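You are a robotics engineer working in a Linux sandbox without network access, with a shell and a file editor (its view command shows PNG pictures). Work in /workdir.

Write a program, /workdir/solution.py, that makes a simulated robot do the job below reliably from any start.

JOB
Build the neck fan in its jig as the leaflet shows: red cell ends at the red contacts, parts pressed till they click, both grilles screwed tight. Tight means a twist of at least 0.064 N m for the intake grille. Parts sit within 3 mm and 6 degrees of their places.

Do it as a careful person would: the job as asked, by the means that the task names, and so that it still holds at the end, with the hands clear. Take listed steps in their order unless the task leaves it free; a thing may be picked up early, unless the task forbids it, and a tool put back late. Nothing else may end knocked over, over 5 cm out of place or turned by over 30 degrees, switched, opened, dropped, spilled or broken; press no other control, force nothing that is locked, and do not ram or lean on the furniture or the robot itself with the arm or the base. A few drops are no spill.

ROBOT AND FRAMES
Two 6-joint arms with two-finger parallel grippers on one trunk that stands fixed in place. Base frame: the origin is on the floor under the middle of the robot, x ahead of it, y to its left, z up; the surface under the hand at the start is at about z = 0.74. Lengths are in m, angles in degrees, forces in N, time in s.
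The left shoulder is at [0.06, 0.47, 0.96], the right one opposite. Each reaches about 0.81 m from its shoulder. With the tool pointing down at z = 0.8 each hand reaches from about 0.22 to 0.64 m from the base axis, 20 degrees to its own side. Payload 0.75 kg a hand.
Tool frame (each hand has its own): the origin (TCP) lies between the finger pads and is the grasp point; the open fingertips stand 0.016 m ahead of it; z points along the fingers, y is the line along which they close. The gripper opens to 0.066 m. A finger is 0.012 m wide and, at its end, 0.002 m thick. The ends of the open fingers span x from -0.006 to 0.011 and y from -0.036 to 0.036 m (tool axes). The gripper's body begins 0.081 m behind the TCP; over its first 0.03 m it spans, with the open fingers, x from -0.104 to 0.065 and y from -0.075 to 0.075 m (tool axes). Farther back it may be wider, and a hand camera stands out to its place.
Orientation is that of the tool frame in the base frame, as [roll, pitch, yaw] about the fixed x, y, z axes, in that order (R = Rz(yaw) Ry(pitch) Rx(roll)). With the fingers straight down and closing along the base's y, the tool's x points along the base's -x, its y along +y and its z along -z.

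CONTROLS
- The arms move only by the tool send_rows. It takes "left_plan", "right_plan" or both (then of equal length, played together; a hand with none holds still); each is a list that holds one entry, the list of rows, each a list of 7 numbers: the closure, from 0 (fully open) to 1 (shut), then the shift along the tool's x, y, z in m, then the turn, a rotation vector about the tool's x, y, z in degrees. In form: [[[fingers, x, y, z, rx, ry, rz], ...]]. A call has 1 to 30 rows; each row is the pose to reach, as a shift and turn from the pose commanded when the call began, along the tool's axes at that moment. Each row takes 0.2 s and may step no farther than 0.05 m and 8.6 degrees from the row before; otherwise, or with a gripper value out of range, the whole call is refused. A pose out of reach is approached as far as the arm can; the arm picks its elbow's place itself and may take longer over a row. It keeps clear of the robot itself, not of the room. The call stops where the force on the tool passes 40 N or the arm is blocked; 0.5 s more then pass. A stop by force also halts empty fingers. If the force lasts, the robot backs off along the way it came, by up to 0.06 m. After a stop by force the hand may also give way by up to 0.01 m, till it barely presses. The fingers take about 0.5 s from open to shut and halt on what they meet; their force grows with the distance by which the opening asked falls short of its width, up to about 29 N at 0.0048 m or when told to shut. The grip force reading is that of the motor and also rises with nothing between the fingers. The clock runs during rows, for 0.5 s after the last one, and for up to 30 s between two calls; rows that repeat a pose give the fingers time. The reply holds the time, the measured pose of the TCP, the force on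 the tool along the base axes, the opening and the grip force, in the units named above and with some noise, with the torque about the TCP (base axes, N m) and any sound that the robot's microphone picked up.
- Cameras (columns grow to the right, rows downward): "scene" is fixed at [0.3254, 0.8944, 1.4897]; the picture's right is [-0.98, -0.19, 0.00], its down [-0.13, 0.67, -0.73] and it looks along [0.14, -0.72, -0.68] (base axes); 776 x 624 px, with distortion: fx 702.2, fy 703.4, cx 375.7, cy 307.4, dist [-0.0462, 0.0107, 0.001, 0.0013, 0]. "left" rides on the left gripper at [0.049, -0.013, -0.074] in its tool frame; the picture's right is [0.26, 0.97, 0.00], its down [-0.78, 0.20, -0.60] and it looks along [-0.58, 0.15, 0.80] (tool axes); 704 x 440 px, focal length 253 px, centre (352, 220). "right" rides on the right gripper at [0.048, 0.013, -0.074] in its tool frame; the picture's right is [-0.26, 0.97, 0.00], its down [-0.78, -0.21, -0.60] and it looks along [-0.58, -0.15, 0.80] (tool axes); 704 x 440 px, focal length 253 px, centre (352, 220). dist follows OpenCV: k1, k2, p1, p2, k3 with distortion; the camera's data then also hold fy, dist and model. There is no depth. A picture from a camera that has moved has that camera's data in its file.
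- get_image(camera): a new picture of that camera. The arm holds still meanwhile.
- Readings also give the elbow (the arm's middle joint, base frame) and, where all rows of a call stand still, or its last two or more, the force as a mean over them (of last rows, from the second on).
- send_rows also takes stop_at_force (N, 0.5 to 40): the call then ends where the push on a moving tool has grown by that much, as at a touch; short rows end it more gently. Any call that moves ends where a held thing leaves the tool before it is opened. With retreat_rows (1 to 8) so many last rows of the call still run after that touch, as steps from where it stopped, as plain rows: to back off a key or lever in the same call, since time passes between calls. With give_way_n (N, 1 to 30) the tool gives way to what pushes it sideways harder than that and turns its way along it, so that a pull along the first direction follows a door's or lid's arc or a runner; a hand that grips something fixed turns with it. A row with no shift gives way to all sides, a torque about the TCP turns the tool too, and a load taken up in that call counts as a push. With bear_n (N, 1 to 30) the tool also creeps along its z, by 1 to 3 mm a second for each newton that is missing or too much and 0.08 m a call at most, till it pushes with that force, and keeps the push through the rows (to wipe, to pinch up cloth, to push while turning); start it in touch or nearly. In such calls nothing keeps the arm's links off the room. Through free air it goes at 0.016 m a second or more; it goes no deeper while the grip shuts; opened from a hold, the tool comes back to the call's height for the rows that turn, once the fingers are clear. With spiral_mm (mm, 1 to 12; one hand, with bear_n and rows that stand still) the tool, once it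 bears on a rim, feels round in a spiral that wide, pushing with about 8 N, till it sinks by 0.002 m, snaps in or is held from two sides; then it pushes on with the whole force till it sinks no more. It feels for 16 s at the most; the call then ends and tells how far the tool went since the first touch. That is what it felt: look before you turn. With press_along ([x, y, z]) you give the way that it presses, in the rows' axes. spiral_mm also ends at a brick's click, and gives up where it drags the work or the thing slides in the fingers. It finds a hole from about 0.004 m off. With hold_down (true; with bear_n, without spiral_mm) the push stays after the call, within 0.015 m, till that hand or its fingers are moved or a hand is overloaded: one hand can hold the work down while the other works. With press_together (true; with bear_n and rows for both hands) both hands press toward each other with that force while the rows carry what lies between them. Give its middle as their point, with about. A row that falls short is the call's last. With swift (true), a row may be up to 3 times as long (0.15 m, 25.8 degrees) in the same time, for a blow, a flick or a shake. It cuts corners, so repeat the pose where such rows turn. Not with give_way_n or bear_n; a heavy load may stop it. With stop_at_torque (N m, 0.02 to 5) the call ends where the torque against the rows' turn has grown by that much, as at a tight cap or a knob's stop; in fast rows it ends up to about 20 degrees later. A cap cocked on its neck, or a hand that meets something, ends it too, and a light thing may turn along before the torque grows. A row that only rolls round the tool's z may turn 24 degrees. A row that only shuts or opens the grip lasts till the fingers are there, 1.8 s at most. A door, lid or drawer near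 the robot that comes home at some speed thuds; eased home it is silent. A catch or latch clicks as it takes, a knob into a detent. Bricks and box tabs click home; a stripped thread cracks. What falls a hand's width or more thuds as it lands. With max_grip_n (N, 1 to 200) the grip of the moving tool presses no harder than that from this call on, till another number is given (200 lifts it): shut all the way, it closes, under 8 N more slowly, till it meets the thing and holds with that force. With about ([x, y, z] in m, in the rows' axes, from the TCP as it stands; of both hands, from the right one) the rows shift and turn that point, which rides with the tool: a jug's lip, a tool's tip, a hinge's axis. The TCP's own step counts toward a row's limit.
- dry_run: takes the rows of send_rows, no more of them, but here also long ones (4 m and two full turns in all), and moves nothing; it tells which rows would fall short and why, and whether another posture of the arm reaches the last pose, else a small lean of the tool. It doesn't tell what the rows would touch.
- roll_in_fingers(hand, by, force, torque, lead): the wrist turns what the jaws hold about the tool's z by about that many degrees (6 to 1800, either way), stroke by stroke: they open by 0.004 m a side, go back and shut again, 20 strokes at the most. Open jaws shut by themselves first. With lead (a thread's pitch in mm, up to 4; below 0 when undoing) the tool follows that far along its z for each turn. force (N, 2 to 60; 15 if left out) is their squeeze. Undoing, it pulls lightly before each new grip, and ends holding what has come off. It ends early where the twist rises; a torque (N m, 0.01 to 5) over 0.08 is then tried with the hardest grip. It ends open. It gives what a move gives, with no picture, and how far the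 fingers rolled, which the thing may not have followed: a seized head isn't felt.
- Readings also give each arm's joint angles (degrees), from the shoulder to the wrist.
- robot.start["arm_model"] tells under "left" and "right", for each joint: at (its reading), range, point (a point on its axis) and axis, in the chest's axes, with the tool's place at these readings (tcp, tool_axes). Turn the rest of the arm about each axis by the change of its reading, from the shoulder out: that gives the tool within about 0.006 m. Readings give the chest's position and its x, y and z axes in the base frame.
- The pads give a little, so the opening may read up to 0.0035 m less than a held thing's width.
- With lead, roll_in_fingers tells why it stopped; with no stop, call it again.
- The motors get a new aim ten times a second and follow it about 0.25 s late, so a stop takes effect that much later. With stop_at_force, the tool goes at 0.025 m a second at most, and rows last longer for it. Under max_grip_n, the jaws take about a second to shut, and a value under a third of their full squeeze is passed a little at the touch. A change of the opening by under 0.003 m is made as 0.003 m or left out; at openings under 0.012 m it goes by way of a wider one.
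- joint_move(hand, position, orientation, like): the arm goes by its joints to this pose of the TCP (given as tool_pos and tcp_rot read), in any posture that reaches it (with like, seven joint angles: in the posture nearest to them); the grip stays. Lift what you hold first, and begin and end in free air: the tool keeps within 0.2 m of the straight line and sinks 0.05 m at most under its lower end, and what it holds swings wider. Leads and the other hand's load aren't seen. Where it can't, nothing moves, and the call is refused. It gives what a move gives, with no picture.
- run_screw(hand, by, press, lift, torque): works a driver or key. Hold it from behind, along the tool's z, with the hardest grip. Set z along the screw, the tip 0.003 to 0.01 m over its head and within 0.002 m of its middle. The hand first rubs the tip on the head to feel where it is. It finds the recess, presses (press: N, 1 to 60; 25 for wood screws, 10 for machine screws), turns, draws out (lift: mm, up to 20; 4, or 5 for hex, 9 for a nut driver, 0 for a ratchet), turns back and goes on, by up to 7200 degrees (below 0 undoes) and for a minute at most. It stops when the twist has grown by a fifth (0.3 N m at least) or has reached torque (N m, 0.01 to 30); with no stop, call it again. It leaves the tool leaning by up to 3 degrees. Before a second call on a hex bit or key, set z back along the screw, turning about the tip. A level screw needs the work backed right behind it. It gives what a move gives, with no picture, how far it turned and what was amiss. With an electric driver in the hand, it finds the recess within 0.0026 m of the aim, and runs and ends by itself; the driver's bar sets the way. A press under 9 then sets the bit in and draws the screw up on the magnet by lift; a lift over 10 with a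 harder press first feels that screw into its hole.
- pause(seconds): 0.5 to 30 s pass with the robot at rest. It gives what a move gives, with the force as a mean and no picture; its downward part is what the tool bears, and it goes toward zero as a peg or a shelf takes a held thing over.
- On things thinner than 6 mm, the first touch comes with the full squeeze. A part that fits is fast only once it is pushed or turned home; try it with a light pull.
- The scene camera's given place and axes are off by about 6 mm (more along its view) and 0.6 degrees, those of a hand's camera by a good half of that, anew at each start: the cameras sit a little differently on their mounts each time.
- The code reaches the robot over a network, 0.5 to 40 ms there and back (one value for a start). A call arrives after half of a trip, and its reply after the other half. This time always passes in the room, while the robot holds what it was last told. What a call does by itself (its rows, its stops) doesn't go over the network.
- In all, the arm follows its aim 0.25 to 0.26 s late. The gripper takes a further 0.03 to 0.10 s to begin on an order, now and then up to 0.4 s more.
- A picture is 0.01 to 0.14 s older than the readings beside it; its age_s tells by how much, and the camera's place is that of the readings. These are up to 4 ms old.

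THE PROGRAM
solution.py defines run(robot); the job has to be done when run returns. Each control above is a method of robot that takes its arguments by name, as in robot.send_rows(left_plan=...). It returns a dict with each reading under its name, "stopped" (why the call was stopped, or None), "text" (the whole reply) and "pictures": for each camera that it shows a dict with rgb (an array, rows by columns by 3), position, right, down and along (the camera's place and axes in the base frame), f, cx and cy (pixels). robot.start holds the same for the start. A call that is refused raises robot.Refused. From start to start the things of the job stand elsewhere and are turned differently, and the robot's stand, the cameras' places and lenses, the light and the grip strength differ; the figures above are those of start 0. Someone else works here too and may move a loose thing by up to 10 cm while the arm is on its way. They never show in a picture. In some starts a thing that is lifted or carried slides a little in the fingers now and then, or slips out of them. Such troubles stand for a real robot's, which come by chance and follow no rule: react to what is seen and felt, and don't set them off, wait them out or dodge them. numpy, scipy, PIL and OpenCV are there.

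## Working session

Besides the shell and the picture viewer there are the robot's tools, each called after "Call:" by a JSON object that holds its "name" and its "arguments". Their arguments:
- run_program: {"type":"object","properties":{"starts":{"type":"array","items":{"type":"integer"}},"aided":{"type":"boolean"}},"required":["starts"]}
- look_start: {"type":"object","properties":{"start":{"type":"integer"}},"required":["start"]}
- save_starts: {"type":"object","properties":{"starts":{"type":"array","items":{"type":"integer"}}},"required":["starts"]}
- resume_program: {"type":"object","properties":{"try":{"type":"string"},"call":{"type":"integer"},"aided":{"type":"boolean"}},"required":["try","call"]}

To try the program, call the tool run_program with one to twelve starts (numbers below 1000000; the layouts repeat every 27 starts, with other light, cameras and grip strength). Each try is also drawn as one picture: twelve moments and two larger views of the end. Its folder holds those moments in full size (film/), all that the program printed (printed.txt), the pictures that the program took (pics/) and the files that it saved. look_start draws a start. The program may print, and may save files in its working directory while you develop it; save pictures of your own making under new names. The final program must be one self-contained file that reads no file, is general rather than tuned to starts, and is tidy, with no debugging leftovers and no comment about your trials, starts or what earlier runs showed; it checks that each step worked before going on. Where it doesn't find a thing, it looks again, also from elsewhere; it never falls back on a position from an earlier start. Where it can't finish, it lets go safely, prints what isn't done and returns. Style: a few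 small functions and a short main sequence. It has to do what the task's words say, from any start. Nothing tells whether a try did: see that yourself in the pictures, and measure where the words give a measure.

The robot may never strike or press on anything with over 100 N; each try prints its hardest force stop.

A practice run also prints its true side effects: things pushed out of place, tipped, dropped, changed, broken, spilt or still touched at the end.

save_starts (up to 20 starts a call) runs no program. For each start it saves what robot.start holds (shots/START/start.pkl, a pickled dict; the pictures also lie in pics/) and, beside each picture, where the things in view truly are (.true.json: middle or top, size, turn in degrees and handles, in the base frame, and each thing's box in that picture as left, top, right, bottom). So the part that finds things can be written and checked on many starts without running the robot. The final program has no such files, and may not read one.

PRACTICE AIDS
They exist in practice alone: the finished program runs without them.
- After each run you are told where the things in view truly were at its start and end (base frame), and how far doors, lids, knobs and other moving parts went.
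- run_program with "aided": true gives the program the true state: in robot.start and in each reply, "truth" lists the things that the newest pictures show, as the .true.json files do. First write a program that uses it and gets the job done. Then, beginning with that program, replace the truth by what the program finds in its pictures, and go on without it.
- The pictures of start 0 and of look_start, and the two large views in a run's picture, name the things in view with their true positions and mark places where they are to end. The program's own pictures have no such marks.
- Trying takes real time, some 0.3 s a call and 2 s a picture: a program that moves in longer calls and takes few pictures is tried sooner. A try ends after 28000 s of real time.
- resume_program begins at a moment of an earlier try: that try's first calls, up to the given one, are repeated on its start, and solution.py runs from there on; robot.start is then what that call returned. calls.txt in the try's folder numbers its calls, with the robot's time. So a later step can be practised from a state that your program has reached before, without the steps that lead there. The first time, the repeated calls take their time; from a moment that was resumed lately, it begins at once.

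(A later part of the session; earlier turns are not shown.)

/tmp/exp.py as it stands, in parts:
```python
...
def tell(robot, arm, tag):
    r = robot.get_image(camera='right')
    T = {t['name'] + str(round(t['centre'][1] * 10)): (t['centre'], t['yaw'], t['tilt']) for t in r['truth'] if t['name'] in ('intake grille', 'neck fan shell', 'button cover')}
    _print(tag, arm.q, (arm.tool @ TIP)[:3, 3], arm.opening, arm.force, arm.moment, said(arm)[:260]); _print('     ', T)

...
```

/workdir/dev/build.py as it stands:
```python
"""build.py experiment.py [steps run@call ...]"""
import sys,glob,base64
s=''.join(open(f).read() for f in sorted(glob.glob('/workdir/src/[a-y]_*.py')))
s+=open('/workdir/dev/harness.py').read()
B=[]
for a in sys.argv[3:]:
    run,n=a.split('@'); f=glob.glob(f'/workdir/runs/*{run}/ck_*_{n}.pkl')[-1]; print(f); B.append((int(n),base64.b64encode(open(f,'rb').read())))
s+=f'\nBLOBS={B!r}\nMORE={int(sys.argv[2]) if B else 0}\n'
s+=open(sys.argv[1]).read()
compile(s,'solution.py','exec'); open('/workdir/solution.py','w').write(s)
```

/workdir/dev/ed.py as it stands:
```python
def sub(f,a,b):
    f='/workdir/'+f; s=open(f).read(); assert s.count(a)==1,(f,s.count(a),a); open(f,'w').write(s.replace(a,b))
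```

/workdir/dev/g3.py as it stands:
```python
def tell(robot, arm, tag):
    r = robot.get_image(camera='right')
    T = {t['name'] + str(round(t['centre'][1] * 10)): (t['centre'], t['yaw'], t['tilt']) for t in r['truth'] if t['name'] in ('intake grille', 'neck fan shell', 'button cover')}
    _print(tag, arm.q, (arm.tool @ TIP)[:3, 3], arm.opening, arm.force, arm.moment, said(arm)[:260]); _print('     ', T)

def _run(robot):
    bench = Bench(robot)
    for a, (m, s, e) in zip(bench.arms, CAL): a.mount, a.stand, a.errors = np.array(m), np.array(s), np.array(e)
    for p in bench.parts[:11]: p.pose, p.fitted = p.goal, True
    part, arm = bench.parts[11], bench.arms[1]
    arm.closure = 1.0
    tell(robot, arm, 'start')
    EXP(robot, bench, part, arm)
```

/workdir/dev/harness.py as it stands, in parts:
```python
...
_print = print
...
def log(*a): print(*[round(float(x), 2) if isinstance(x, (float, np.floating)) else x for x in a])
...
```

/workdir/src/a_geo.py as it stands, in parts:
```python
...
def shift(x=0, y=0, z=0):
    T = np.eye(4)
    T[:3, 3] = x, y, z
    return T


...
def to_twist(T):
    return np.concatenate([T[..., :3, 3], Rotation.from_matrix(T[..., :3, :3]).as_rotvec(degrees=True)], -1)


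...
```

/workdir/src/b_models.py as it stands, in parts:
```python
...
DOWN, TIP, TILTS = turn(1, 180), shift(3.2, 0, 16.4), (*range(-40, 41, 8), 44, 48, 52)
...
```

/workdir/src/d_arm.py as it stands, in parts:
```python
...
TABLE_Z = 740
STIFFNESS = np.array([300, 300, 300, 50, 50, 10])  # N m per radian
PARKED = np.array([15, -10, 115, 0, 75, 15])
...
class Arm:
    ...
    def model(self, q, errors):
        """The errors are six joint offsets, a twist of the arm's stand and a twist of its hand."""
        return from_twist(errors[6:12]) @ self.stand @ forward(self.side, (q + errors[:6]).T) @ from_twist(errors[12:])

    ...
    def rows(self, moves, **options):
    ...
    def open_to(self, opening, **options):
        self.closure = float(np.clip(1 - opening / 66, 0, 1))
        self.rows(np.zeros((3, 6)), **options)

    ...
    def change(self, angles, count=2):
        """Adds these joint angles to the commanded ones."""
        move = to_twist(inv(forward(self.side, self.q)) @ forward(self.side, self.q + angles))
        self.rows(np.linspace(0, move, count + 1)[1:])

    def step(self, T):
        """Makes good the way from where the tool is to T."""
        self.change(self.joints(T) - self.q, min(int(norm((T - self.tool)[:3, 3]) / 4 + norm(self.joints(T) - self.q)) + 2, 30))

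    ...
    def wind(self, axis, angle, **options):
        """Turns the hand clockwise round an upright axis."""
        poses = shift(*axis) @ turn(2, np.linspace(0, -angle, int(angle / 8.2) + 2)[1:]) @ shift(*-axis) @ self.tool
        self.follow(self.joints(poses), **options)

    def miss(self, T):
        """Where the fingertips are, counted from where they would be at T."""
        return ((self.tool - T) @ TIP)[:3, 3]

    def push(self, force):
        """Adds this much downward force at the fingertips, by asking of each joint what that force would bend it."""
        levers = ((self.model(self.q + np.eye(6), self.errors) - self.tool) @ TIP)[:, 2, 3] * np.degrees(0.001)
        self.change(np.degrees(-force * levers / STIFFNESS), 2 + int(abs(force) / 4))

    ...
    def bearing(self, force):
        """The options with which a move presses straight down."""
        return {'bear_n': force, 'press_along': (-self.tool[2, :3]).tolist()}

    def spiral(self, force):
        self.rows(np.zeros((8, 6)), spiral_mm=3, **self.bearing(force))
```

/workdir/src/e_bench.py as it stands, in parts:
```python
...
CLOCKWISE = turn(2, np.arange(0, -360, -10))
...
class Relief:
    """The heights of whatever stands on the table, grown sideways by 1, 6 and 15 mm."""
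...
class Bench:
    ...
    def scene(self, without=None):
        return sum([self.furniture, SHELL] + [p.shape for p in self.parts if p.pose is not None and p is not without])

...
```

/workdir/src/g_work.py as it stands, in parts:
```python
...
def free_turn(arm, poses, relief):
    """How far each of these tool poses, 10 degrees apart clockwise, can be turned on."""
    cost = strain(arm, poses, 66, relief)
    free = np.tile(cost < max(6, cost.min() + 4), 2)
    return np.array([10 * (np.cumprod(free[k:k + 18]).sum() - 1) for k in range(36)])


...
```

```bash
cd /workdir && cat > /tmp/e1.py <<'EOF'
def tell2(arm, tag):
    levers = ((arm.model(arm.q + np.eye(6), arm.errors) - arm.tool) @ TIP)[:, :3, 3] * np.degrees(0.001)
    _print(tag, arm.q, (arm.tool @ TIP)[:3, 3], round(arm.opening), arm.force, arm.moment, 'tau', levers @ arm.force)
def shove(arm, force):
    levers = ((arm.model(arm.q + np.eye(6), arm.errors) - arm.tool) @ TIP)[:, :3, 3] * np.degrees(0.001)
    d = np.degrees(levers @ force / STIFFNESS); _print('    change', d)
    arm.change(d, 2 + int(norm(force) / 4))
def EXP(robot, bench, part, arm):
    arm.spiral(9); tell2(arm, 'spiral')
    relief, axis = Relief(bench.scene(without=part)), part.goal[:3, 3]
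    angle = free_turn(arm, shift(*axis) @ CLOCKWISE @ shift(*-axis) @ arm.tool, relief)[0]
    axis = (arm.tool @ TIP @ shift(-1.5))[:3, 3]
    arm.wind(axis, angle, stop_at_torque=0.1, **arm.bearing(3)); tell2(arm, 'stroke')
    for k in range(5): shove(arm, arm.force - [0, 0, 3]); tell2(arm, 'eased')
    arm.open_to(66); tell2(arm, 'open')
    start = arm.tool
    for above in (6, 14, 25):
        arm.step(shift(z=above) @ start); tell2(arm, 'rise')
    arm.rows(np.zeros((3, 6))); tell2(arm, 'wait')
    for k in range(6):
        arm.change(np.array([0.3, 0, 0, 0, 0, 0])); tell2(arm, 'base+')
    for k in range(10):
        arm.change(np.array([-0.3, 0, 0, 0, 0, 0])); tell2(arm, 'base-')
EOF
cat /tmp/cal164.py dev/g3.py /tmp/e1.py > /tmp/exp.py; cd dev; python build.py /tmp/exp.py
```

```text
(no output)
```

Call:
{"name": "resume_program", "arguments": {"try": "048_start164", "call": 1019, "aided": true}}

```text
start 164: the program ran to its end; ended at 1594 s after 29 calls; force stops 0; side effects: none; picture: runs/052_start164/film.png
truly, at the start (base frame, m): blower motor middle [0.502, -0.107, 0.745], turned 146.0 degrees; white impeller middle [0.324, -0.132, 0.749], turned 173.0 degrees; purple cell middle [0.31, 0.344, 0.754], turned -92.0 degrees; charge board middle [0.361, 0.248, 0.748], turned -135.0 degrees; socket cover middle [0.505, 0.26, 0.749], turned -90.0 degrees; intake grille middle [0.488, -0.166, 0.745], turned -92.0 degrees; blower motor middle [0.302, -0.211, 0.745], turned -140.0 degrees; white impeller middle [0.411, -0.204, 0.749], turned 155.0 degrees; purple cell middle [0.308, 0.3, 0.754], turned -92.0 degrees; switch board middle [0.252, -0.275, 0.746], turned -100.0 degrees; button cover middle [0.454, 0.423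, 0.749], turned -118.0 degrees; intake grille middle [0.337, -0.318, 0.745], turned -15.0 degrees; orange button middle [0.281, -0.018, 0.745], turned 13.0 degrees; neck pad middle [0.577, -0.243, 0.747], turned -102.0 degrees; neck fan shell middle [0.454, 0.07, 0.765], turned -90.0 degrees; cell cradle middle [0.309, 0.323, 0.744], turned -92.0 degrees
truly, at the end (base frame, m): white impeller middle [0.37, 0.137, 0.762], turned -156.0 degrees; socket cover middle [0.425, 0.137, 0.767], turned -90.0 degrees; intake grille middle [0.37, 0.137, 0.781], turned -120.0 degrees; white impeller middle [0.37, 0.005, 0.762], turned 115.0 degrees; switch board middle [0.489, 0.005, 0.769], turned 90.0 degrees; button cover middle [0.424, 0.005, 0.767], turned -90.0 degrees; intake grille middle [0.37, 0.005, 0.783], turned -136.0 degrees; orange button middle [0.281, -0.018, 0.745], turned 13.0 degrees; neck pad middle [0.577, -0.243, 0.747], turned -102.0 degrees; neck fan shell middle [0.453, 0.071, 0.765], turned -90.0 degrees; cell cradle middle [0.309, 0.322, 0.744], turned -92.0 degrees; leaflet middle [0.75, 0.095, 0.873], turned -83.0 degrees
0.3   0.  ]
base+ [ 59.02  53.98  47.88  -5.33  78.11 163.45] [ -1.01 -54.64  72.21] 66 [ 2.5  5.3 -1.9] [ 0.01  0.01 -0.05] tau [ 0.39  0.19 -1.07  0.13 -1.25  0.  ]
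base+ [ 59.35  53.85  48.1   -5.28  77.83 163.5 ] [ -3.84 -52.5   72.34] 66 [ 2.7  5.2 -1.6] [-0.01 -0.01  0.  ] tau [ 0.24  0.02 -1.17  0.08 -1.25  0.  ]
base+ [ 59.57  53.86  48.03  -5.25  77.79 163.41] [ -5.57 -50.86  72.66] 66 [ 3.6  5.8 -0.8] [-0.02  0.06  0.  ] tau [-0.03 -0.59 -1.68 -0.03 -1.47  0.01]
base+ [ 59.94  53.84  48.07  -5.32  77.64 163.41] [ -8.38 -48.64  72.67] 66 [ 5.3  7.9 -0.5] [0.01 0.02 0.05] tau [-0.28 -1.18 -2.53 -0.14 -2.04  0.01]
base+ [ 60.25  53.83  48.07  -5.43  78.04 163.5 ] [-11.36 -48.55  72.7 ] 66 [ 1.1  2.7 -0.8] [ 0.    0.   -0.01] tau [ 0.25  0.01 -0.58  0.08 -0.62  0.  ]
base+ [ 60.6   53.78  48.16  -5.5   77.87 163.49] [-14.08 -46.53  72.81] 66 [ 3.8  5.1 -0.4] [-0.01  0.07 -0.01] tau [-0.4  -0.74 -1.66 -0.17 -1.36  0.01]
base- [ 60.61  53.86  47.96  -5.5   77.99 163.48] [-13.98 -46.22  73.01] 66 [ 2.2  3.5 -1.3] [-0.04  0.01 -0.06] tau [-0.07  0.11 -0.77 -0.03 -0.88  0.  ]
base- [ 60.53  53.8   47.98  -5.57  77.91 163.53] [-12.93 -46.41  73.52] 66 [-0.3  2.2 -1.6] [-0.03  0.06  0.04] tau [ 0.8   0.65 -0.02  0.3  -0.37 -0.  ]
base- [ 60.14  53.84  47.89  -5.54  77.87 163.53] [ -9.37 -47.98  73.64] 66 [ 2.3  4.3 -1.8] [ 0.01  0.   -0.02] tau [ 0.13  0.29 -0.83  0.04 -1.04  0.  ]
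base- [ 59.75  53.7   47.88  -5.37  78.16 163.48] [ -6.87 -50.39  74.93] 66 [-0.8 -0.9 -1.4] [-0.02  0.07  0.01] tau [ 0.13  0.99  0.75  0.07  0.26 -0.  ]
base- [ 59.51  53.72  47.89  -5.38  77.82 163.47] [ -4.18 -50.62  74.78] 66 [ 0.9  1.  -0.7] [-0.02  0.05 -0.09] tau [-0.14  0.2  -0.16 -0.05 -0.28  0.  ]
base- [ 59.28  53.76  47.8   -5.48  77.84 163.56] [ -1.82 -51.83  74.87] 66 [ 4.8  7.  -0.5] [0.03 0.04 0.02] tau [-0.24 -1.   -2.22 -0.12 -1.82  0.01]
base- [ 58.77  53.76  47.78  -5.18  77.95 163.49] [  1.47 -54.3   74.89] 66 [ 2.9  6.  -0.2] [-0.06 -0.02 -0.05] tau [ 0.42 -0.9  -1.8   0.13 -1.43  0.  ]
base- [ 58.68  53.71  47.9   -5.24  78.07 163.4 ] [  1.96 -55.66  74.86] 66 [ 1.1  0.9 -0.5] [ 0.03  0.   -0.01] tau [-0.26  0.08 -0.23 -0.1  -0.28  0.  ]
base- [ 58.43  53.76  47.7   -5.24  78.21 163.43] [  4.3  -56.86  75.26] 66 [ 1.6  2.4 -0.9] [ 0.05  0.01 -0.06] tau [-0.04  0.08 -0.54 -0.02 -0.62  0.  ]
base- [ 58.02  53.74  48.05  -5.25  77.89 163.45] [  7.55 -59.47  73.76] 66 [ 0.   0.6 -1.1] [ 0.04 -0.01 -0.01] tau [ 0.19  0.56  0.19  0.08 -0.1  -0.  ]
wall 80 cpu 0
```

```bash
cd /workdir && cat $(ls -d runs/*_start164 | tail -1)/printed.txt | cut -c1-200
```

```text
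start [57.09 58.06 45.43 -1.5  79.28 39.88] [ -2.88 -65.36  43.49] 46.800000000000004 [ -6.8 -12.5   8.5] [ 0.38  0.07 -0.02] t: 1542.1
      {'intake grille1': ([0.371, 0.137, 0.781], -120.0, 0), 'button cover0': ([0.424, 0.004, 0.767], -90.0, 0), 'intake grille0': ([0.37, 0.005, 0.783], -15.0, 0), 'neck fan shell1': ([0.454, 0.07, 0
spiral [57.46 55.9  49.99 -2.37 75.2  44.11] [ -4.04 -65.87  41.92] 47 [  4.9 -11.2  10.9] [ 0.32 -0.06 -0.01] tau [-5.75 -4.92 -1.04 -2.1   1.51 -0.04]
stroke [ 57.53  56.35  49.11  -2.41  76.64 162.9 ] [ -1.56 -63.45  41.81] 47 [12.2  1.1  3.7] [ 0.21 -0.18  0.09] tau [-5.55 -3.5  -3.32 -2.01 -1.61  0.04]
    change [-1.06 -0.34 -0.47 -2.3  -1.85  0.22]
eased [ 57.88  56.3   49.24  -3.29  76.31 163.26] [ -1.39 -62.65  41.75] 47 [ 5.2 -0.8  5.6] [0.08 0.43 0.04] tau [-2.76 -3.58 -2.24 -1.02 -0.44  0.02]
    change [-0.53 -0.36 -0.26 -1.15 -0.51  0.1 ]
eased [ 58.    56.35  49.13  -3.62  76.37 163.24] [ -1.25 -62.51  41.81] 47 [ 2.1 -1.8  4. ] [-0.05  0.6   0.01] tau [-1.57 -2.21 -1.03 -0.58  0.1   0.01]
    change [-0.3  -0.09 -0.03 -0.65  0.11  0.05]
eased [ 58.22  56.26  49.35  -4.31  76.04 163.44] [ -0.81 -62.28  41.66] 47 [4.  0.8 4.1] [-0.04  0.58  0.01] tau [-1.69 -2.86 -2.02 -0.64 -0.6   0.01]
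    change [-0.32 -0.22 -0.22 -0.72 -0.68  0.07]
eased [ 58.45  56.29  49.36  -4.93  75.91 163.51] [ -0.61 -61.97  41.4 ] 47 [-0.2 -2.4  4.4] [-0.19  0.64 -0.01] tau [-0.64 -2.11 -0.62 -0.26  0.47  0.  ]
    change [-0.12 -0.08  0.05 -0.27  0.53  0.01]
eased [ 58.45  56.29  49.36  -4.93  75.91 163.51] [ -0.61 -61.97  41.4 ] 47 [-2.2 -6.1  1.2] [0.11 0.48 0.03] tau [-0.8   0.49  1.57 -0.27  1.37 -0.  ]
open [ 58.73  56.23  49.42  -5.27  74.88 163.55] [ -0.   -57.79  41.91] 66 [-1.6 -1.9 -1.2] [-0.04  0.06  0.04] tau [ 0.2   1.15  1.09  0.09  0.53 -0.  ]
rise [ 58.76  56.24  49.34  -5.32  75.14 163.57] [ -0.43 -58.24  42.17] 66 [ 3.2  5.  -2.5] [0.07 0.02 0.03] tau [-0.03  0.34 -1.06 -0.02 -1.27  0.01]
rise [ 58.77  55.38  48.47  -5.3   77.28 163.49] [ -0.99 -59.07  55.09] 66 [ 0.4  0.2 -2.9] [ 0.03 -0.05  0.01] tau [-0.13  1.6   0.74 -0.02 -0.08  0.  ]
rise [ 58.77  53.91  48.11  -5.22  77.55 163.43] [  1.36 -54.85  71.68] 66 [ 3.7  5.9 -1.7] [ 0.07 -0.06 -0.03] tau [ 0.   -0.1  -1.46 -0.01 -1.49  0.01]
wait [ 58.79  54.02  47.87  -5.24  78.1  163.41] [  0.59 -55.74  71.82] 66 [ 1.5  0.8 -2.2] [ 0.07 -0.02  0.03] tau [-0.49  1.04  0.24 -0.16 -0.3   0.  ]
base+ [ 59.02  53.98  47.88  -5.33  78.11 163.45] [ -1.01 -54.64  72.21] 66 [ 2.5  5.3 -1.9] [ 0.01  0.01 -0.05] tau [ 0.39  0.19 -1.07  0.13 -1.25  0.  ]
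base+ [ 59.35  53.85  48.1   -5.28  77.83 163.5 ] [ -3.84 -52.5   72.34] 66 [ 2.7  5.2 -1.6] [-0.01 -0.01  0.  ] tau [ 0.24  0.02 -1.17  0.08 -1.25  0.  ]
base+ [ 59.57  53.86  48.03  -5.25  77.79 163.41] [ -5.57 -50.86  72.66] 66 [ 3.6  5.8 -0.8] [-0.02  0.06  0.  ] tau [-0.03 -0.59 -1.68 -0.03 -1.47  0.01]
base+ [ 59.94  53.84  48.07  -5.32  77.64 163.41] [ -8.38 -48.64  72.67] 66 [ 5.3  7.9 -0.5] [0.01 0.02 0.05] tau [-0.28 -1.18 -2.53 -0.14 -2.04  0.01]
base+ [ 60.25  53.83  48.07  -5.43  78.04 163.5 ] [-11.36 -48.55  72.7 ] 66 [ 1.1  2.7 -0.8] [ 0.    0.   -0.01] tau [ 0.25  0.01 -0.58  0.08 -0.62  0.  ]
base+ [ 60.6   53.78  48.16  -5.5   77.87 163.49] [-14.08 -46.53  72.81] 66 [ 3.8  5.1 -0.4] [-0.01  0.07 -0.01] tau [-0.4  -0.74 -1.66 -0.17 -1.36  0.01]
base- [ 60.61  53.86  47.96  -5.5   77.99 163.48] [-13.98 -46.22  73.01] 66 [ 2.2  3.5 -1.3] [-0.04  0.01 -0.06] tau [-0.07  0.11 -0.77 -0.03 -0.88  0.  ]
base- [ 60.53  53.8   47.98  -5.57  77.91 163.53] [-12.93 -46.41  73.52] 66 [-0.3  2.2 -1.6] [-0.03  0.06  0.04] tau [ 0.8   0.65 -0.02  0.3  -0.37 -0.  ]
base- [ 60.14  53.84  47.89  -5.54  77.87 163.53] [ -9.37 -47.98  73.64] 66 [ 2.3  4.3 -1.8] [ 0.01  0.   -0.02] tau [ 0.13  0.29 -0.83  0.04 -1.04  0.  ]
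base- [ 59.75  53.7   47.88  -5.37  78.16 163.48] [ -6.87 -50.39  74.93] 66 [-0.8 -0.9 -1.4] [-0.02  0.07  0.01] tau [ 0.13  0.99  0.75  0.07  0.26 -0.  ]
base- [ 59.51  53.72  47.89  -5.38  77.82 163.47] [ -4.18 -50.62  74.78] 66 [ 0.9  1.  -0.7] [-0.02  0.05 -0.09] tau [-0.14  0.2  -0.16 -0.05 -0.28  0.  ]
base- [ 59.28  53.76  47.8   -5.48  77.84 163.56] [ -1.82 -51.83  74.87] 66 [ 4.8  7.  -0.5] [0.03 0.04 0.02] tau [-0.24 -1.   -2.22 -0.12 -1.82  0.01]
base- [ 58.77  53.76  47.78  -5.18  77.95 163.49] [  1.47 -54.3   74.89] 66 [ 2.9  6.  -0.2] [-0.06 -0.02 -0.05] tau [ 0.42 -0.9  -1.8   0.13 -1.43  0.  ]
base- [ 58.68  53.71  47.9   -5.24  78.07 163.4 ] [  1.96 -55.66  74.86] 66 [ 1.1  0.9 -0.5] [ 0.03  0.   -0.01] tau [-0.26  0.08 -0.23 -0.1  -0.28  0.  ]
base- [ 58.43  53.76  47.7   -5.24  78.21 163.43] [  4.3  -56.86  75.26] 66 [ 1.6  2.4 -0.9] [ 0.05  0.01 -0.06] tau [-0.04  0.08 -0.54 -0.02 -0.62  0.  ]
base- [ 58.02  53.74  48.05  -5.25  77.89 163.45] [  7.55 -59.47  73.76] 66 [ 0.   0.6 -1.1] [ 0.04 -0.01 -0.01] tau [ 0.19  0.56  0.19  0.08 -0.1  -0.  ]
wall 80 cpu 0
```

```bash
cd /workdir && grep -m2 "give_way" runs/045_start138/replies.txt | cut -c1-1200; grep -n "def push" -B2 -A16 src/d_arm.py; grep -n "ease()\|\.push(" src/*.py; grep -h " ease" runs/045_start138/log.txt runs/045_start143/log.txt | cut -c1-120
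```

```text
#96 send_rows [('give_way_n', 1)] t: 132.1 | left_tool_pos: [0.3448, 0.3937, 0.9838] | left_tcp_rot: [179.8, -0.8, 179.6] | left_force: [0.0, 1.0, -0.3] | left_mean force: [-0.68, -0.17, -0.04] | left_moment: [0.0, 0.01, 0.0] | left_gripper_width: 0.066 | left_finger_force: 0.0 | left_joint angles: [15.0, -9.5, 0.0, 115.4, 0.0, 75.0, 14.5] | left_elbow: [0.0689, 0.4679, 1.266] | right_tool_pos: [0.3295, 0.0242, 0.756] | right_tcp_rot: [-177.4, -3.6, -103.7] | right_force: [-0.6, -1.5, 3.0] | right_mean force: [-0.72, -2.34, 2.6] | right_moment: [-0.05, 0.1, 0.08] | right_gripper_width: 0.0208 | right_finger_force: 33.4 | right_joint angles: [62.6, 60.5, 0.0, 49.2, -3.5, 73.3, -12.7] | right_elbow: [0.194, -0.2119, 1.0558] | right joints allow a turn about the tool's z of: [180.0, -160.0] | chest position: [-0.0, -0.0001, 0.96] | chest axes: [[1.0, 0.0, 0.0], [0.0, 1.0, 0.0], [0.0, 0.0, 1.0]]
#101 send_rows [('give_way_n', 1)] t: 143.1 | left_tool_pos: [0.3449, 0.3938, 0.9837] | left_tcp_rot: [179.8, -0.8, 179.6] | left_force: [-1.3, -0.2, 0.0] | left_mean force: [-0.44, -0.06, 0.34] | left_moment: [0.05, 0.01, -0.02] | left_gripper_width: 0.066 | left_finger_force: 0.1 | left_joint angles: [15.0, -9.4, 0.0, 115.4, 0.0, 75.0, 14.6] | left_elbow: [0.0689, 0.4679, 1.266] | right_tool_pos: [0.3298, 0.0254, 0.8193] | right_tcp_rot: [-177.1, -3.4, -104.0] | right_force: [0.8, 1.4, -2.8] | right_mean force: [0.56, 1.17, -2.46] | right_moment: [0.03, -0.07, 0.0] | right_gripper_width: 0.0288 | right_finger_force: 0.0 | right_joint angles: [62.7, 55.1, 0.0, 47.3, -3.6, 80.3, -12.7] | right_elbow: [0.1878, -0.221, 1.0832] | right joints allow a turn about the tool's z of: [180.0, -160.0] | chest position: [-0.0, -0.0001, 0.96] | chest axes: [[1.0, 0.0, 0.0], [0.0, 1.0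, 0.0], [0.0, 0.0, 1.0]]
172-        return ((self.tool - T) @ TIP)[:3, 3]
173-
174:    def push(self, force):
175-        """Adds this much downward force at the fingertips, by asking of each joint what that force would bend it."""
176-        levers = ((self.model(self.q + np.eye(6), self.errors) - self.tool) @ TIP)[:, 2, 3] * np.degrees(0.001)
177-        self.change(np.degrees(-force * levers / STIFFNESS), 2 + int(abs(force) / 4))
178-
179-    def ease(self):
180-        """Takes back what the hand presses with, downward and sideways."""
181-        if self.pressure > 3:
182-            self.push(1 - self.pressure)
183-        t0, f0 = self.tool, self.force  #dev
184-        self.rows(np.zeros((4, 6)), give_way_n=1)
185-        log('  ease', f0, self.force, self.miss(t0))
186-
187-    def bearing(self, force):
188-        """The options with which a move presses straight down."""
189-        return {'bear_n': force, 'press_along': (-self.tool[2, :3]).tolist()}
190-
src/d_arm.py:182:            self.push(1 - self.pressure)
src/g_work.py:83:    arm.ease()
src/g_work.py:104:        arm.ease()
src/g_work.py:164:        arm.ease()
src/g_work.py:175:            arm.push(3)
src/g_work.py:196:    arm.ease()
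src/g_work.py:222:        arm.ease()
src/g_work.py:227:        arm.ease()
  ease [-1.  -2.7  3. ] [-0.6 -1.5  3. ] [-0.   0.1  0. ]
  ease [ 0.   1.2 -3.1] [ 0.8  1.4 -2.8] [ 0.12 -0.02  0.89]
  ease [-4.8  5.8  3.5] [-4.9  5.4  4.2] [0. 0. 0.]
  ease [-7.5 -7.9  2.7] [-6.  -7.7  3.3] [-0.03 -0.01 -0.  ]
  ease [-1.4 -0.9  6.4] [0.8 0.  5.7] [0.24 0.45 0.  ]
  ease [ 4.1 -5.2  6.5] [ 3.4 -3.9  5.1] [-0.1  0.  -0. ]
  ease [1.1 1.7 8.3] [1.  1.9 7.4] [0. 0. 0.]
  ease [ 0.4 -0.5  3.1] [-0.2 -0.8  1. ] [-0.12  0.02 -0.03]
  ease [-2.1  5.   1.7] [-2.7  3.4  1.3] [-0.3 -0.4 -0. ]
  ease [2.5 2.1 3.7] [2.7 2.1 2.6] [-0.1 -0.   0.1]
  ease [ 1.  -0.8  1.2] [-0.3  1.2  1.8] [ 0.  -0.1 -0.1]
  ease [-7.7 -4.4  5.9] [-7.3 -5.2  6. ] [ 0.02 -0.02 -0.01]
  ease [-1.5 -2.3  3.7] [-1.1 -2.5  3. ] [-0.   0.1  0.1]
  ease [-8.   4.9  7. ] [-7.4  6.1  5.8] [0. 0. 0.]
  ease [-9.2  7.7  8.7] [-10.3   8.8  10.8] [ 0.  -0.1 -0. ]
  ease [-2.2  3.7  1.8] [-3.   4.   2.2] [ 0.08 -0.02 -0.08]
  ease [ 1.1  0.2 17.1] [ 2.   0.8 16. ] [-0.01 -0.02 -0.02]
  ease [-1.  -2.   7.3] [-0.3 -1.3  6.9] [0.   0.01 0.01]
  ease [-3.5 -3.7 13.3] [ 0.2 -0.1  5.9] [-2.13 -1.57  0.05]
  ease [-2.5 -3.7 14.2] [-1.5 -3.4 13.8] [-0.01  0.08 -0.01]
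  ease [-9.5 -3.7 13.8] [-8.3 -4.4 13.5] [0.1 0.1 0. ]
  ease [-7.4 -2.3  5.2] [-8.  -2.9  4.5] [0. 0. 0.]
  ease [0.1 0.  7.3] [1.4 0.8 4.4] [-0.1 -0.  -0. ]
  ease [-4.8 -2.1  3.9] [-3.2 -4.   3. ] [-0.1 -0.  -0. ]
  ease [3.7 4.4 2.1] [3.3 4.3 1.9] [-0.2 -0.   0.2]
  ease [-8. -7. 10.] [4.5 3.5 4.7] [-0.2 -0.1  0.1]
  ease [4.6 5.8 0. ] [4.5 5.3 0.9] [-0.1 -0.  -0.2]
  ease [4.5 5.3 0.9] [ 4.6  4.9 -0.1] [0. 0. 0.]
  ease [ 1.1 -2.2 -0.4] [0.1 1.  0.6] [ 0.03 -0.19  0.21]
  ease [-2.8 -3.3  1.4] [-2.9 -3.4  1.4] [ 0.   0.  -0.1]
  ease [ 0.9 -1.2 -2.6] [ 1.7 -1.3 -3.4] [ 0.34 -0.31  0.79]
  ease [ 4.4  4.1 -3.1] [ 3.7  4.7 -1.9] [0.02 0.09 0.49]
  ease [-2.9 -2.8  1.3] [-3.4 -2.   1.5] [0.12 0.11 0.02]
  ease [-6.3  4.8  9.8] [-5.4  6.1  8.1] [ 0.1  -0.11 -0.  ]
  ease [-7.1 -4.2  4.8] [-5.8 -4.6  4.9] [0.1 0.1 0. ]
  ease [-0.1 -0.3  1.3] [-0.2  0.2  1.7] [ 0.11 -0.23 -0.09]
  ease [-3.2 -6.6  3.5] [-2.  -6.4  2.1] [0.  0.1 0. ]
  ease [ 0.7 -1.6  4.3] [ 0.2 -1.8  3.7] [ 0.   0.1 -0. ]
  ease [-1.4 -0.2  8.5] [-0.9 -0.7  8.6] [0. 0. 0.]
  ease [-1.7  2.4  1.6] [-0.7  2.5  1.2] [-0.  -0.2 -0.1]
  ease [-3.5 -7.9  5.5] [-3.3 -7.6  5.2] [ 0.  0. -0.]
  ease [ 1.2 -0.1  2.6] [ 0.8 -0.8  0.5] [-0.1 -0.   0.1]
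  ease [ 0.  -0.5  2. ] [ 0.3 -0.6  0.7] [-0.1  0.1 -0. ]
  ease [-1.7 -0.3  0.9] [-1.1  0.4  1.3] [ 0.09 -0.07  0.  ]
  ease [ 1.9 -2.6  7.3] [ 2.  -2.2  6.9] [0. 0. 0.]
  ease [-3.3 -0.5  2.7] [-2.4 -1.   2.4] [ 0.12 -0.    0.02]
  ease [-2.4  1.2  3.2] [-1.7  1.4  4.5] [0. 0. 0.]
  ease [2.1 1.1 7.4] [2.4 0.2 7.5] [ 0.    0.01 -0.  ]
  ease [-0.2  1.8  4. ] [-1.   1.9  5.5] [ 0.01 -0.03  0.01]
  ease [ 1.1 -1.3 -3.1] [ 1.  -1.1 -2.5] [ 0.12 -0.2   0.41]
  ease [-0.3 -1.6  7.7] [-0.9 -1.1  5.8] [ 0.12  0.72 -0.01]
  ease [ 0.3 -3.6  6.4] [ 0.1 -3.6  4.2] [-0.13 -0.   -0.  ]
  ease [-1.4 -2.7 -0.3] [-1.9 -4.1  1.8] [ 0.1  0.  -0.1]
```

```bash
cd /workdir && grep -h "^  press" runs/045_start138/log.txt runs/045_start143/log.txt | cut -c1-170 | head -30; python - <<'EOF'
import sys
sys.path.insert(0,'/workdir/dev')
from ed import sub
sub('src/d_arm.py','''    def push(self, force):
        """Adds this much downward force at the fingertips, by asking of each joint what that force would bend it."""
        levers = ((self.model(self.q + np.eye(6), self.errors) - self.tool) @ TIP)[:, 2, 3] * np.degrees(0.001)
        self.change(np.degrees(-force * levers / STIFFNESS), 2 + int(abs(force) / 4))

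    def ease(self):
        """Takes back what the hand presses with, downward and sideways."""
        if self.pressure > 3:
            self.push(1 - self.pressure)
        t0, f0 = self.tool, self.force  #dev
        self.rows(np.zeros((4, 6)), give_way_n=1)
        log('  ease', f0, self.force, self.miss(t0))
''','''    def push(self, force, moment=(0, 0, 0)):
        """Adds this force and moment at the fingertips, by asking of each joint what they would bend it."""
        poses = self.model(self.q + np.eye(6), self.errors)
        levers, axes = ((poses - self.tool) @ TIP)[:, :3, 3] * np.degrees(0.001), to_twist(poses @ inv(self.tool))[:, 3:]
        self.change(np.degrees((levers @ force + axes @ moment) / STIFFNESS), 2 + int(norm(force) / 4))

    def ease(self):
        """Takes back what the hand presses with, downward and sideways, so that it does not spring when it comes free."""
        t0, fs = self.tool, []  #dev
        for _ in range(4):
            self.rows(np.zeros((3, 6)))
            force = self.reply[self.side + '_mean force'] - np.array([0, 0, 2])
            fs.append(np.round(force))  #dev
            if norm(force) < 5:
                break
            self.push(force, self.moment * [1, 1, 0])
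        log('  ease', *fs, self.moment, 'moved', self.miss(t0), to_twist(self.tool @ inv(t0))[3:])
''')
sub('src/d_arm.py','STIFFNESS = np.array([300, 300, 300, 50, 50, 10])','STIFFNESS = np.array([110, 300, 300, 50, 50, 50])')
sub('src/g_work.py','arm.push(3)','arm.push((0, 0, -3))')
EOF
cat > /tmp/e1.py <<'EOF'
def tell2(arm, tag):
    _print(tag, arm.q, (arm.tool @ TIP)[:3, 3], round(arm.opening), arm.force, arm.moment)
def EXP(robot, bench, part, arm):
    arm.spiral(9); tell2(arm, 'spiral')
    _print([k for k in arm.reply if 'mean' in k])
    relief, axis = Relief(bench.scene(without=part)), part.goal[:3, 3]
    angle = free_turn(arm, shift(*axis) @ CLOCKWISE @ shift(*-axis) @ arm.tool, relief)[0]
    axis = (arm.tool @ TIP @ shift(-1.5))[:3, 3]
    arm.ease(); tell2(arm, 'eased')
    arm.wind(axis, angle, stop_at_torque=0.1, **arm.bearing(3)); tell2(arm, 'stroke')
    arm.ease(); tell2(arm, 'eased')
    arm.open_to(66); tell2(arm, 'open')
    start = arm.tool
    for above in (6, 14, 25):
        arm.step(shift(z=above) @ start); tell2(arm, 'rise')
    tell(robot, arm, 'end')
EOF
cat /tmp/cal164.py dev/g3.py /tmp/e1.py > /tmp/exp.py; cd dev; python build.py /tmp/exp.py
```

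```text
  press 0.4/0.3/5/0 0.7/0.0/3/6 0.7/-0.2/4/9 0.8/-0.5/1/11 0.8/-0.4/2/10 0.8/-0.6/1/12 0.9/-1.6/5/15 True
  press 0.2/-0.8/9/10 0.3/-1.9/2/12 True
  press 0.1/-0.1/1/8 0.1/-0.2/1/10 0.2/-0.4/4/12 0.7/-1.6/2/14 True
  press 0.1/-0.1/3/10 0.2/-0.2/8/10 0.3/-0.3/2/13 0.2/-0.2/0/17 0.6/-1.2/6/18 True
  press True
  press True
  press 0.1/0.1/7/7 0.1/0.0/1/9 0.1/-0.1/2/11 0.1/-0.3/4/14 0.5/-1.1/3/16 True
  press 0.5/-0.1/4/6 0.6/-0.2/7/9 0.7/-0.3/6/12 0.7/-0.4/6/14 0.3/-1.1/1/16 True
  press 0.2/-0.2/4/12 0.2/-0.2/6/12 0.1/-0.2/10/13 0.1/-0.3/10/18 0.1/-0.4/10/19 0.1/-0.5/5/22 0.4/-0.7/11/23 0.3/-0.8/3/24 0.4/-2.7/7/26 True
  press 0.2/-0.0/1/0 0.3/-0.1/6/6 0.3/0.0/3/4 0.5/-0.1/7/7 0.6/-0.1/4/8 0.7/-0.2/11/12 0.9/-0.2/3/13 1.0/-0.3/4/16 1.2/-0.4/7/17 1.2/-0.5/3/18 1.3/-0.7/14/20 1.2/-1.0/8/2
  press 0.3/0.0/3/6 0.5/-0.1/3/10 0.4/-0.1/4/12 0.5/-0.2/2/14 0.5/-0.1/3/15 0.5/-0.2/9/20 0.6/-0.2/9/21 0.6/-0.2/5/23 0.7/-0.3/9/26 0.8/-0.3/14/27 0.8/-0.3/9/30 1.0/-0.4/
  press 0.1/-0.1/2/12 0.2/-0.2/1/14 0.3/-0.3/1/16 0.3/-0.4/3/17 0.4/-0.5/2/19 0.6/-0.7/5/22 0.8/-0.9/3/24 0.8/-1.0/7/25 0.9/-1.4/5/28 0.9/-1.5/4/30 1.0/-2.4/10/28 1.0/-2.
  press 0.0/-0.1/4/13 0.3/-0.5/5/13 0.1/-0.9/5/15 0.0/-0.9/4/18 0.1/-0.9/3/21 0.1/-0.9/5/20 0.1/-0.9/8/23 0.3/-1.0/3/27 0.3/-1.0/9/30 0.3/-1.0/7/29 0.4/-1.0/6/34 False
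  press 0.8/-0.2/7/6 0.8/-0.3/6/10 0.9/-0.3/5/10 0.8/-0.3/2/15 0.9/-0.4/3/16 0.8/-0.3/4/17 0.8/-0.4/3/20 0.9/-0.4/1/24 0.9/-0.4/2/25 0.9/-0.4/4/27 0.9/-0.4/11/30 1.0/-0.5
  press 0.2/0.0/12/13 0.2/0.0/14/14 0.3/-0.0/2/15 0.4/-0.0/6/17 0.4/-0.0/2/18 0.6/0.1/13/20 0.7/0.0/4/22 0.8/-0.1/25/24 0.8/-0.1/14/27 0.3/-0.1/4/3 0.2/-0.1/7/4 0.1/-0.1/
  press 0.1/-0.0/8/8 0.4/-0.1/4/12 0.4/-0.1/4/15 0.4/-0.1/4/15 0.5/-0.1/2/17 0.5/-0.2/6/20 0.6/-0.1/1/21 0.8/-0.2/5/24 0.8/-0.1/3/24 0.9/-0.2/10/29 0.9/-0.2/13/32 1.0/-0.
  press 1.8/-0.6/6/-1 1.7/-0.6/7/1 1.7/-0.7/2/3 1.7/-0.8/2/3 1.5/-0.9/1/7 1.5/-0.9/1/8 1.4/-0.9/2/12 1.3/-0.9/12/15 1.4/-0.9/3/16 1.3/-0.8/16/19 1.3/-1.0/3/18 1.2/-1.2/8/
  press 0.6/0.0/7/7 0.5/-0.1/2/9 0.5/-0.1/5/12 0.5/-0.2/4/13 0.5/-0.1/3/15 0.4/-0.2/3/18 0.4/-0.1/2/19 0.2/-0.1/5/21 0.1/-0.1/15/22 0.3/-0.2/8/25 0.4/-0.1/16/28 0.5/-0.2/
  press 0.1/0.2/1/2 0.4/0.2/3/4 0.5/-0.0/2/6 1.2/0.1/2/7 1.2/0.0/7/10 1.3/0.0/3/12 1.7/0.1/12/14 2.4/0.0/15/14 3.0/-0.2/1/18 False
  press True
  press 0.1/-0.2/3/12 0.7/-1.3/2/14 True
  press 0.1/-0.1/1/7 0.2/-0.4/3/12 0.1/-0.5/4/11 0.4/-1.4/1/12 True
  press 0.2/-0.2/2/7 0.3/-0.5/4/11 0.5/-0.6/3/14 0.3/-1.4/2/17 True
  press 0.1/-0.1/3/10 0.1/-0.1/3/12 0.1/-0.2/3/14 0.1/-0.3/1/18 0.2/-1.5/3/19 True
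  press True
  press True
  press 0.7/0.0/3/8 0.7/-0.1/1/12 0.8/-0.1/1/13 0.9/-0.1/3/16 0.4/-1.1/5/18 True
  press 0.2/0.0/3/8 0.2/-0.1/5/11 0.3/-0.2/1/13 0.4/-1.0/2/16 True
  press 0.1/0.0/1/9 0.0/-0.1/2/14 0.0/-0.1/1/16 0.0/-0.1/3/16 0.2/-0.2/2/16 0.7/-1.3/2/19 True
  press 0.4/-0.9/6/6 True
```

Call:
{"name": "resume_program", "arguments": {"try": "048_start164", "call": 1019, "aided": true}}

```text
start 164: the program ran to its end; ended at 1583 s after 18 calls; force stops 0; side effects: none; picture: runs/053_start164/film.png
truly, at the start (base frame, m): blower motor middle [0.502, -0.107, 0.745], turned 146.0 degrees; white impeller middle [0.324, -0.132, 0.749], turned 173.0 degrees; purple cell middle [0.31, 0.344, 0.754], turned -92.0 degrees; charge board middle [0.361, 0.248, 0.748], turned -135.0 degrees; socket cover middle [0.505, 0.26, 0.749], turned -90.0 degrees; intake grille middle [0.488, -0.166, 0.745], turned -92.0 degrees; blower motor middle [0.302, -0.211, 0.745], turned -140.0 degrees; white impeller middle [0.411, -0.204, 0.749], turned 155.0 degrees; purple cell middle [0.308, 0.3, 0.754], turned -92.0 degrees; switch board middle [0.252, -0.275, 0.746], turned -100.0 degrees; button cover middle [0.454, 0.423, 0.749], turned -118.0 degrees; intake grille middle [0.337, -0.318, 0.745], turned -15.0 degrees; orange button middle [0.281, -0.018, 0.745], turned 13.0 degrees; neck pad middle [0.577, -0.243, 0.747], turned -102.0 degrees; neck fan shell middle [0.454, 0.07, 0.765], turned -90.0 degrees; cell cradle middle [0.309, 0.323, 0.744], turned -92.0 degrees
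truly, at the end (base frame, m): white impeller middle [0.37, 0.137, 0.762], turned -156.0 degrees; socket cover middle [0.425, 0.137, 0.767], turned -90.0 degrees; intake grille middle [0.37, 0.137, 0.781], turned -120.0 degrees; white impeller middle [0.37, 0.005, 0.762], turned 115.0 degrees; switch board middle [0.489, 0.005, 0.769], turned 90.0 degrees; button cover middle [0.425, 0.005, 0.767], turned -90.0 degrees; intake grille middle [0.37, 0.005, 0.783], turned -138.0 degrees; orange button middle [0.281, -0.018, 0.745], turned 13.0 degrees; neck pad middle [0.577, -0.243, 0.747], turned -102.0 degrees; neck fan shell middle [0.454, 0.071, 0.765], turned -90.0 degrees; cell cradle middle [0.309, 0.322, 0.744], turned -92.0 degrees; leaflet middle [0.75, 0.095, 0.873], turned -83.0 degrees
start [57.09 58.06 45.43 -1.5  79.28 39.88] [ -2.88 -65.36  43.49] 46.800000000000004 [ -6.8 -12.5   8.5] [ 0.38  0.07 -0.02] t: 1542.1
      {'intake grille1': ([0.371, 0.137, 0.781], -120.0, 0), 'button cover0': ([0.424, 0.004, 0.767], -90.0, 0), 'intake grille0': ([0.37, 0.005, 0.783], -15.0, 0), 'neck fan shell1': ([0.454, 0.07, 0.765], -91.0, 0)}
spiral [57.46 55.9  49.99 -2.37 75.2  44.11] [ -4.04 -65.87  41.92] 47 [  4.9 -11.2  10.9] [ 0.32 -0.06 -0.01]
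['left_mean force', 'right_mean force']
eased [57.64 56.06 49.71 -2.9  75.64 43.82] [ -4.3  -66.56  41.74] 47 [ 2.6 -0.6  1.7] [ 0.79  0.04 -0.02]
stroke [ 57.38  56.56  48.74  -1.97  77.01 162.13] [ -1.7  -63.61  41.54] 47 [10.  11.2  5.1] [-0.06  0.17  0.11]
eased [ 57.15  56.4   49.12  -1.51  76.11 162.52] [ -0.09 -62.29  41.28] 47 [-0.3 -2.9  3. ] [-0.18  0.33  0.03]
open [ 57.15  56.51  48.91  -1.5   75.17 162.53] [  2.21 -58.66  41.32] 66 [ 0.  -0.2 -0.3] [-0.04 -0.01 -0.01]
rise [ 57.14  56.57  48.77  -1.49  75.89 162.5 ] [  1.09 -60.49  41.44] 66 [-1.5 -2.9 -2. ] [ 0.05 -0.06 -0.03]
rise [ 57.12  55.8   48.22  -1.35  76.82 162.53] [  1.73 -58.94  51.89] 66 [ 2.3  3.4 -2.2] [ 0.   -0.06 -0.02]
rise [ 57.13  54.36  48.24  -1.68  77.93 162.58] [  2.52 -59.69  66.16] 66 [ 3.7  5.  -2.5] [0.09 0.06 0.03]
end [ 57.13  54.36  48.24  -1.68  77.93 162.58] [  2.52 -59.69  66.16] 66.0 [ 3.7  5.  -2.5] [0.09 0.06 0.03] t: 1582.9
      {'intake grille1': ([0.37, 0.137, 0.781], -120.0, 0), 'button cover0': ([0.425, 0.005, 0.767], -90.0, 0), 'intake grille0': ([0.37, 0.005, 0.783], -138.0, 0), 'neck fan shell1': ([0.454, 0.071, 0.765], -90.0, 0)}
wall 68 cpu 0
```

```bash
cd /workdir && cat $(ls -d runs/*_start164 | tail -1)/log.txt | cut -c1-200
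```

```text
  ease [  5. -11.   8.] [ 2. -0. -0.] [ 0.79  0.04 -0.02] moved [-0.27 -0.69 -0.18] [-0.55 -0.25  0.61]
  ease [10. 11.  4.] [-6. -9.  3.] [ 5.  7. -2.] [-1. -3.  1.] [-0.18  0.33  0.03] moved [ 1.6   1.31 -0.25] [ 0.81 -0.01 -0.74]
wall 68 cpu 0
```

```bash
cd /workdir && python - <<'EOF'
import sys
sys.path.insert(0,'/workdir/dev')
from ed import sub
sub('src/d_arm.py','''        for _ in range(4):
            self.rows(np.zeros((3, 6)))''','''        for _ in range(5):
            self.rows(np.zeros((3, 6)))''')
sub('src/d_arm.py','self.push(force, self.moment * [1, 1, 0])','self.push(0.7 * force, self.moment * [0.7, 0.7, 0])')
EOF
grep -n "def sight_shell" -A14 src/g_work.py; grep -h "  shell" runs/045*/log.txt | head -5
```

```text
119:def sight_shell(bench, arm, view, guess=None):
120-    """The shell's pose as this arm sees it from here."""
121-    others = JIG + arm.load.kind.shape.at(arm.tool @ inv(arm.grip)) if arm.load else JIG
122-    guess, spread = (np.eye(4), [2.5, 2.5, 2, 0.6, 0.6, 0.8]) if guess is None else (guess, [1.2, 1.2, 1.2, 0.4, 0.4, 0.4])
123-    frame, quality, covariance = fit(view, bench.assembly(), guess, spread, others, (10, 4, 3), 900)
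124-    log('  shell', quality, to_twist(frame), np.sqrt(np.diag(covariance))[:3])
125-    return frame
126-
127-
128-def align(bench, arm, shell=None):
129-    """Measures both the held part and the shell in one picture; returns the shell's pose."""
130-    view = arm.view(*arm.photograph())
131-    sight_load(arm, view, JIG + bench.assembly())
132-    shell = sight_shell(bench, arm, view, shell)
133-    snap(view, [arm.load.kind.shape.at(arm.tool @ inv(arm.grip)), bench.assembly().at(shell)], (arm.tool @ TIP)[:3, 3], 110, 2, 'align')
  shell 0.82 [-0.43  0.64 -0.    0.14  0.13 -0.1 ] [0.1  0.09 0.21]
  shell 0.82 [-0.13  0.29  0.09  0.17  0.07 -0.11] [0.09 0.07 0.17]
  shell 0.79 [-0.88  0.71  0.67 -0.04  0.16 -0.09] [0.09 0.06 0.21]
  shell 0.81 [-0.19  0.34  0.04  0.12  0.04  0.01] [0.11 0.09 0.19]
  shell 0.79 [-0.92  0.46  0.68 -0.29 -0.06 -0.08] [0.08 0.08 0.13]
```

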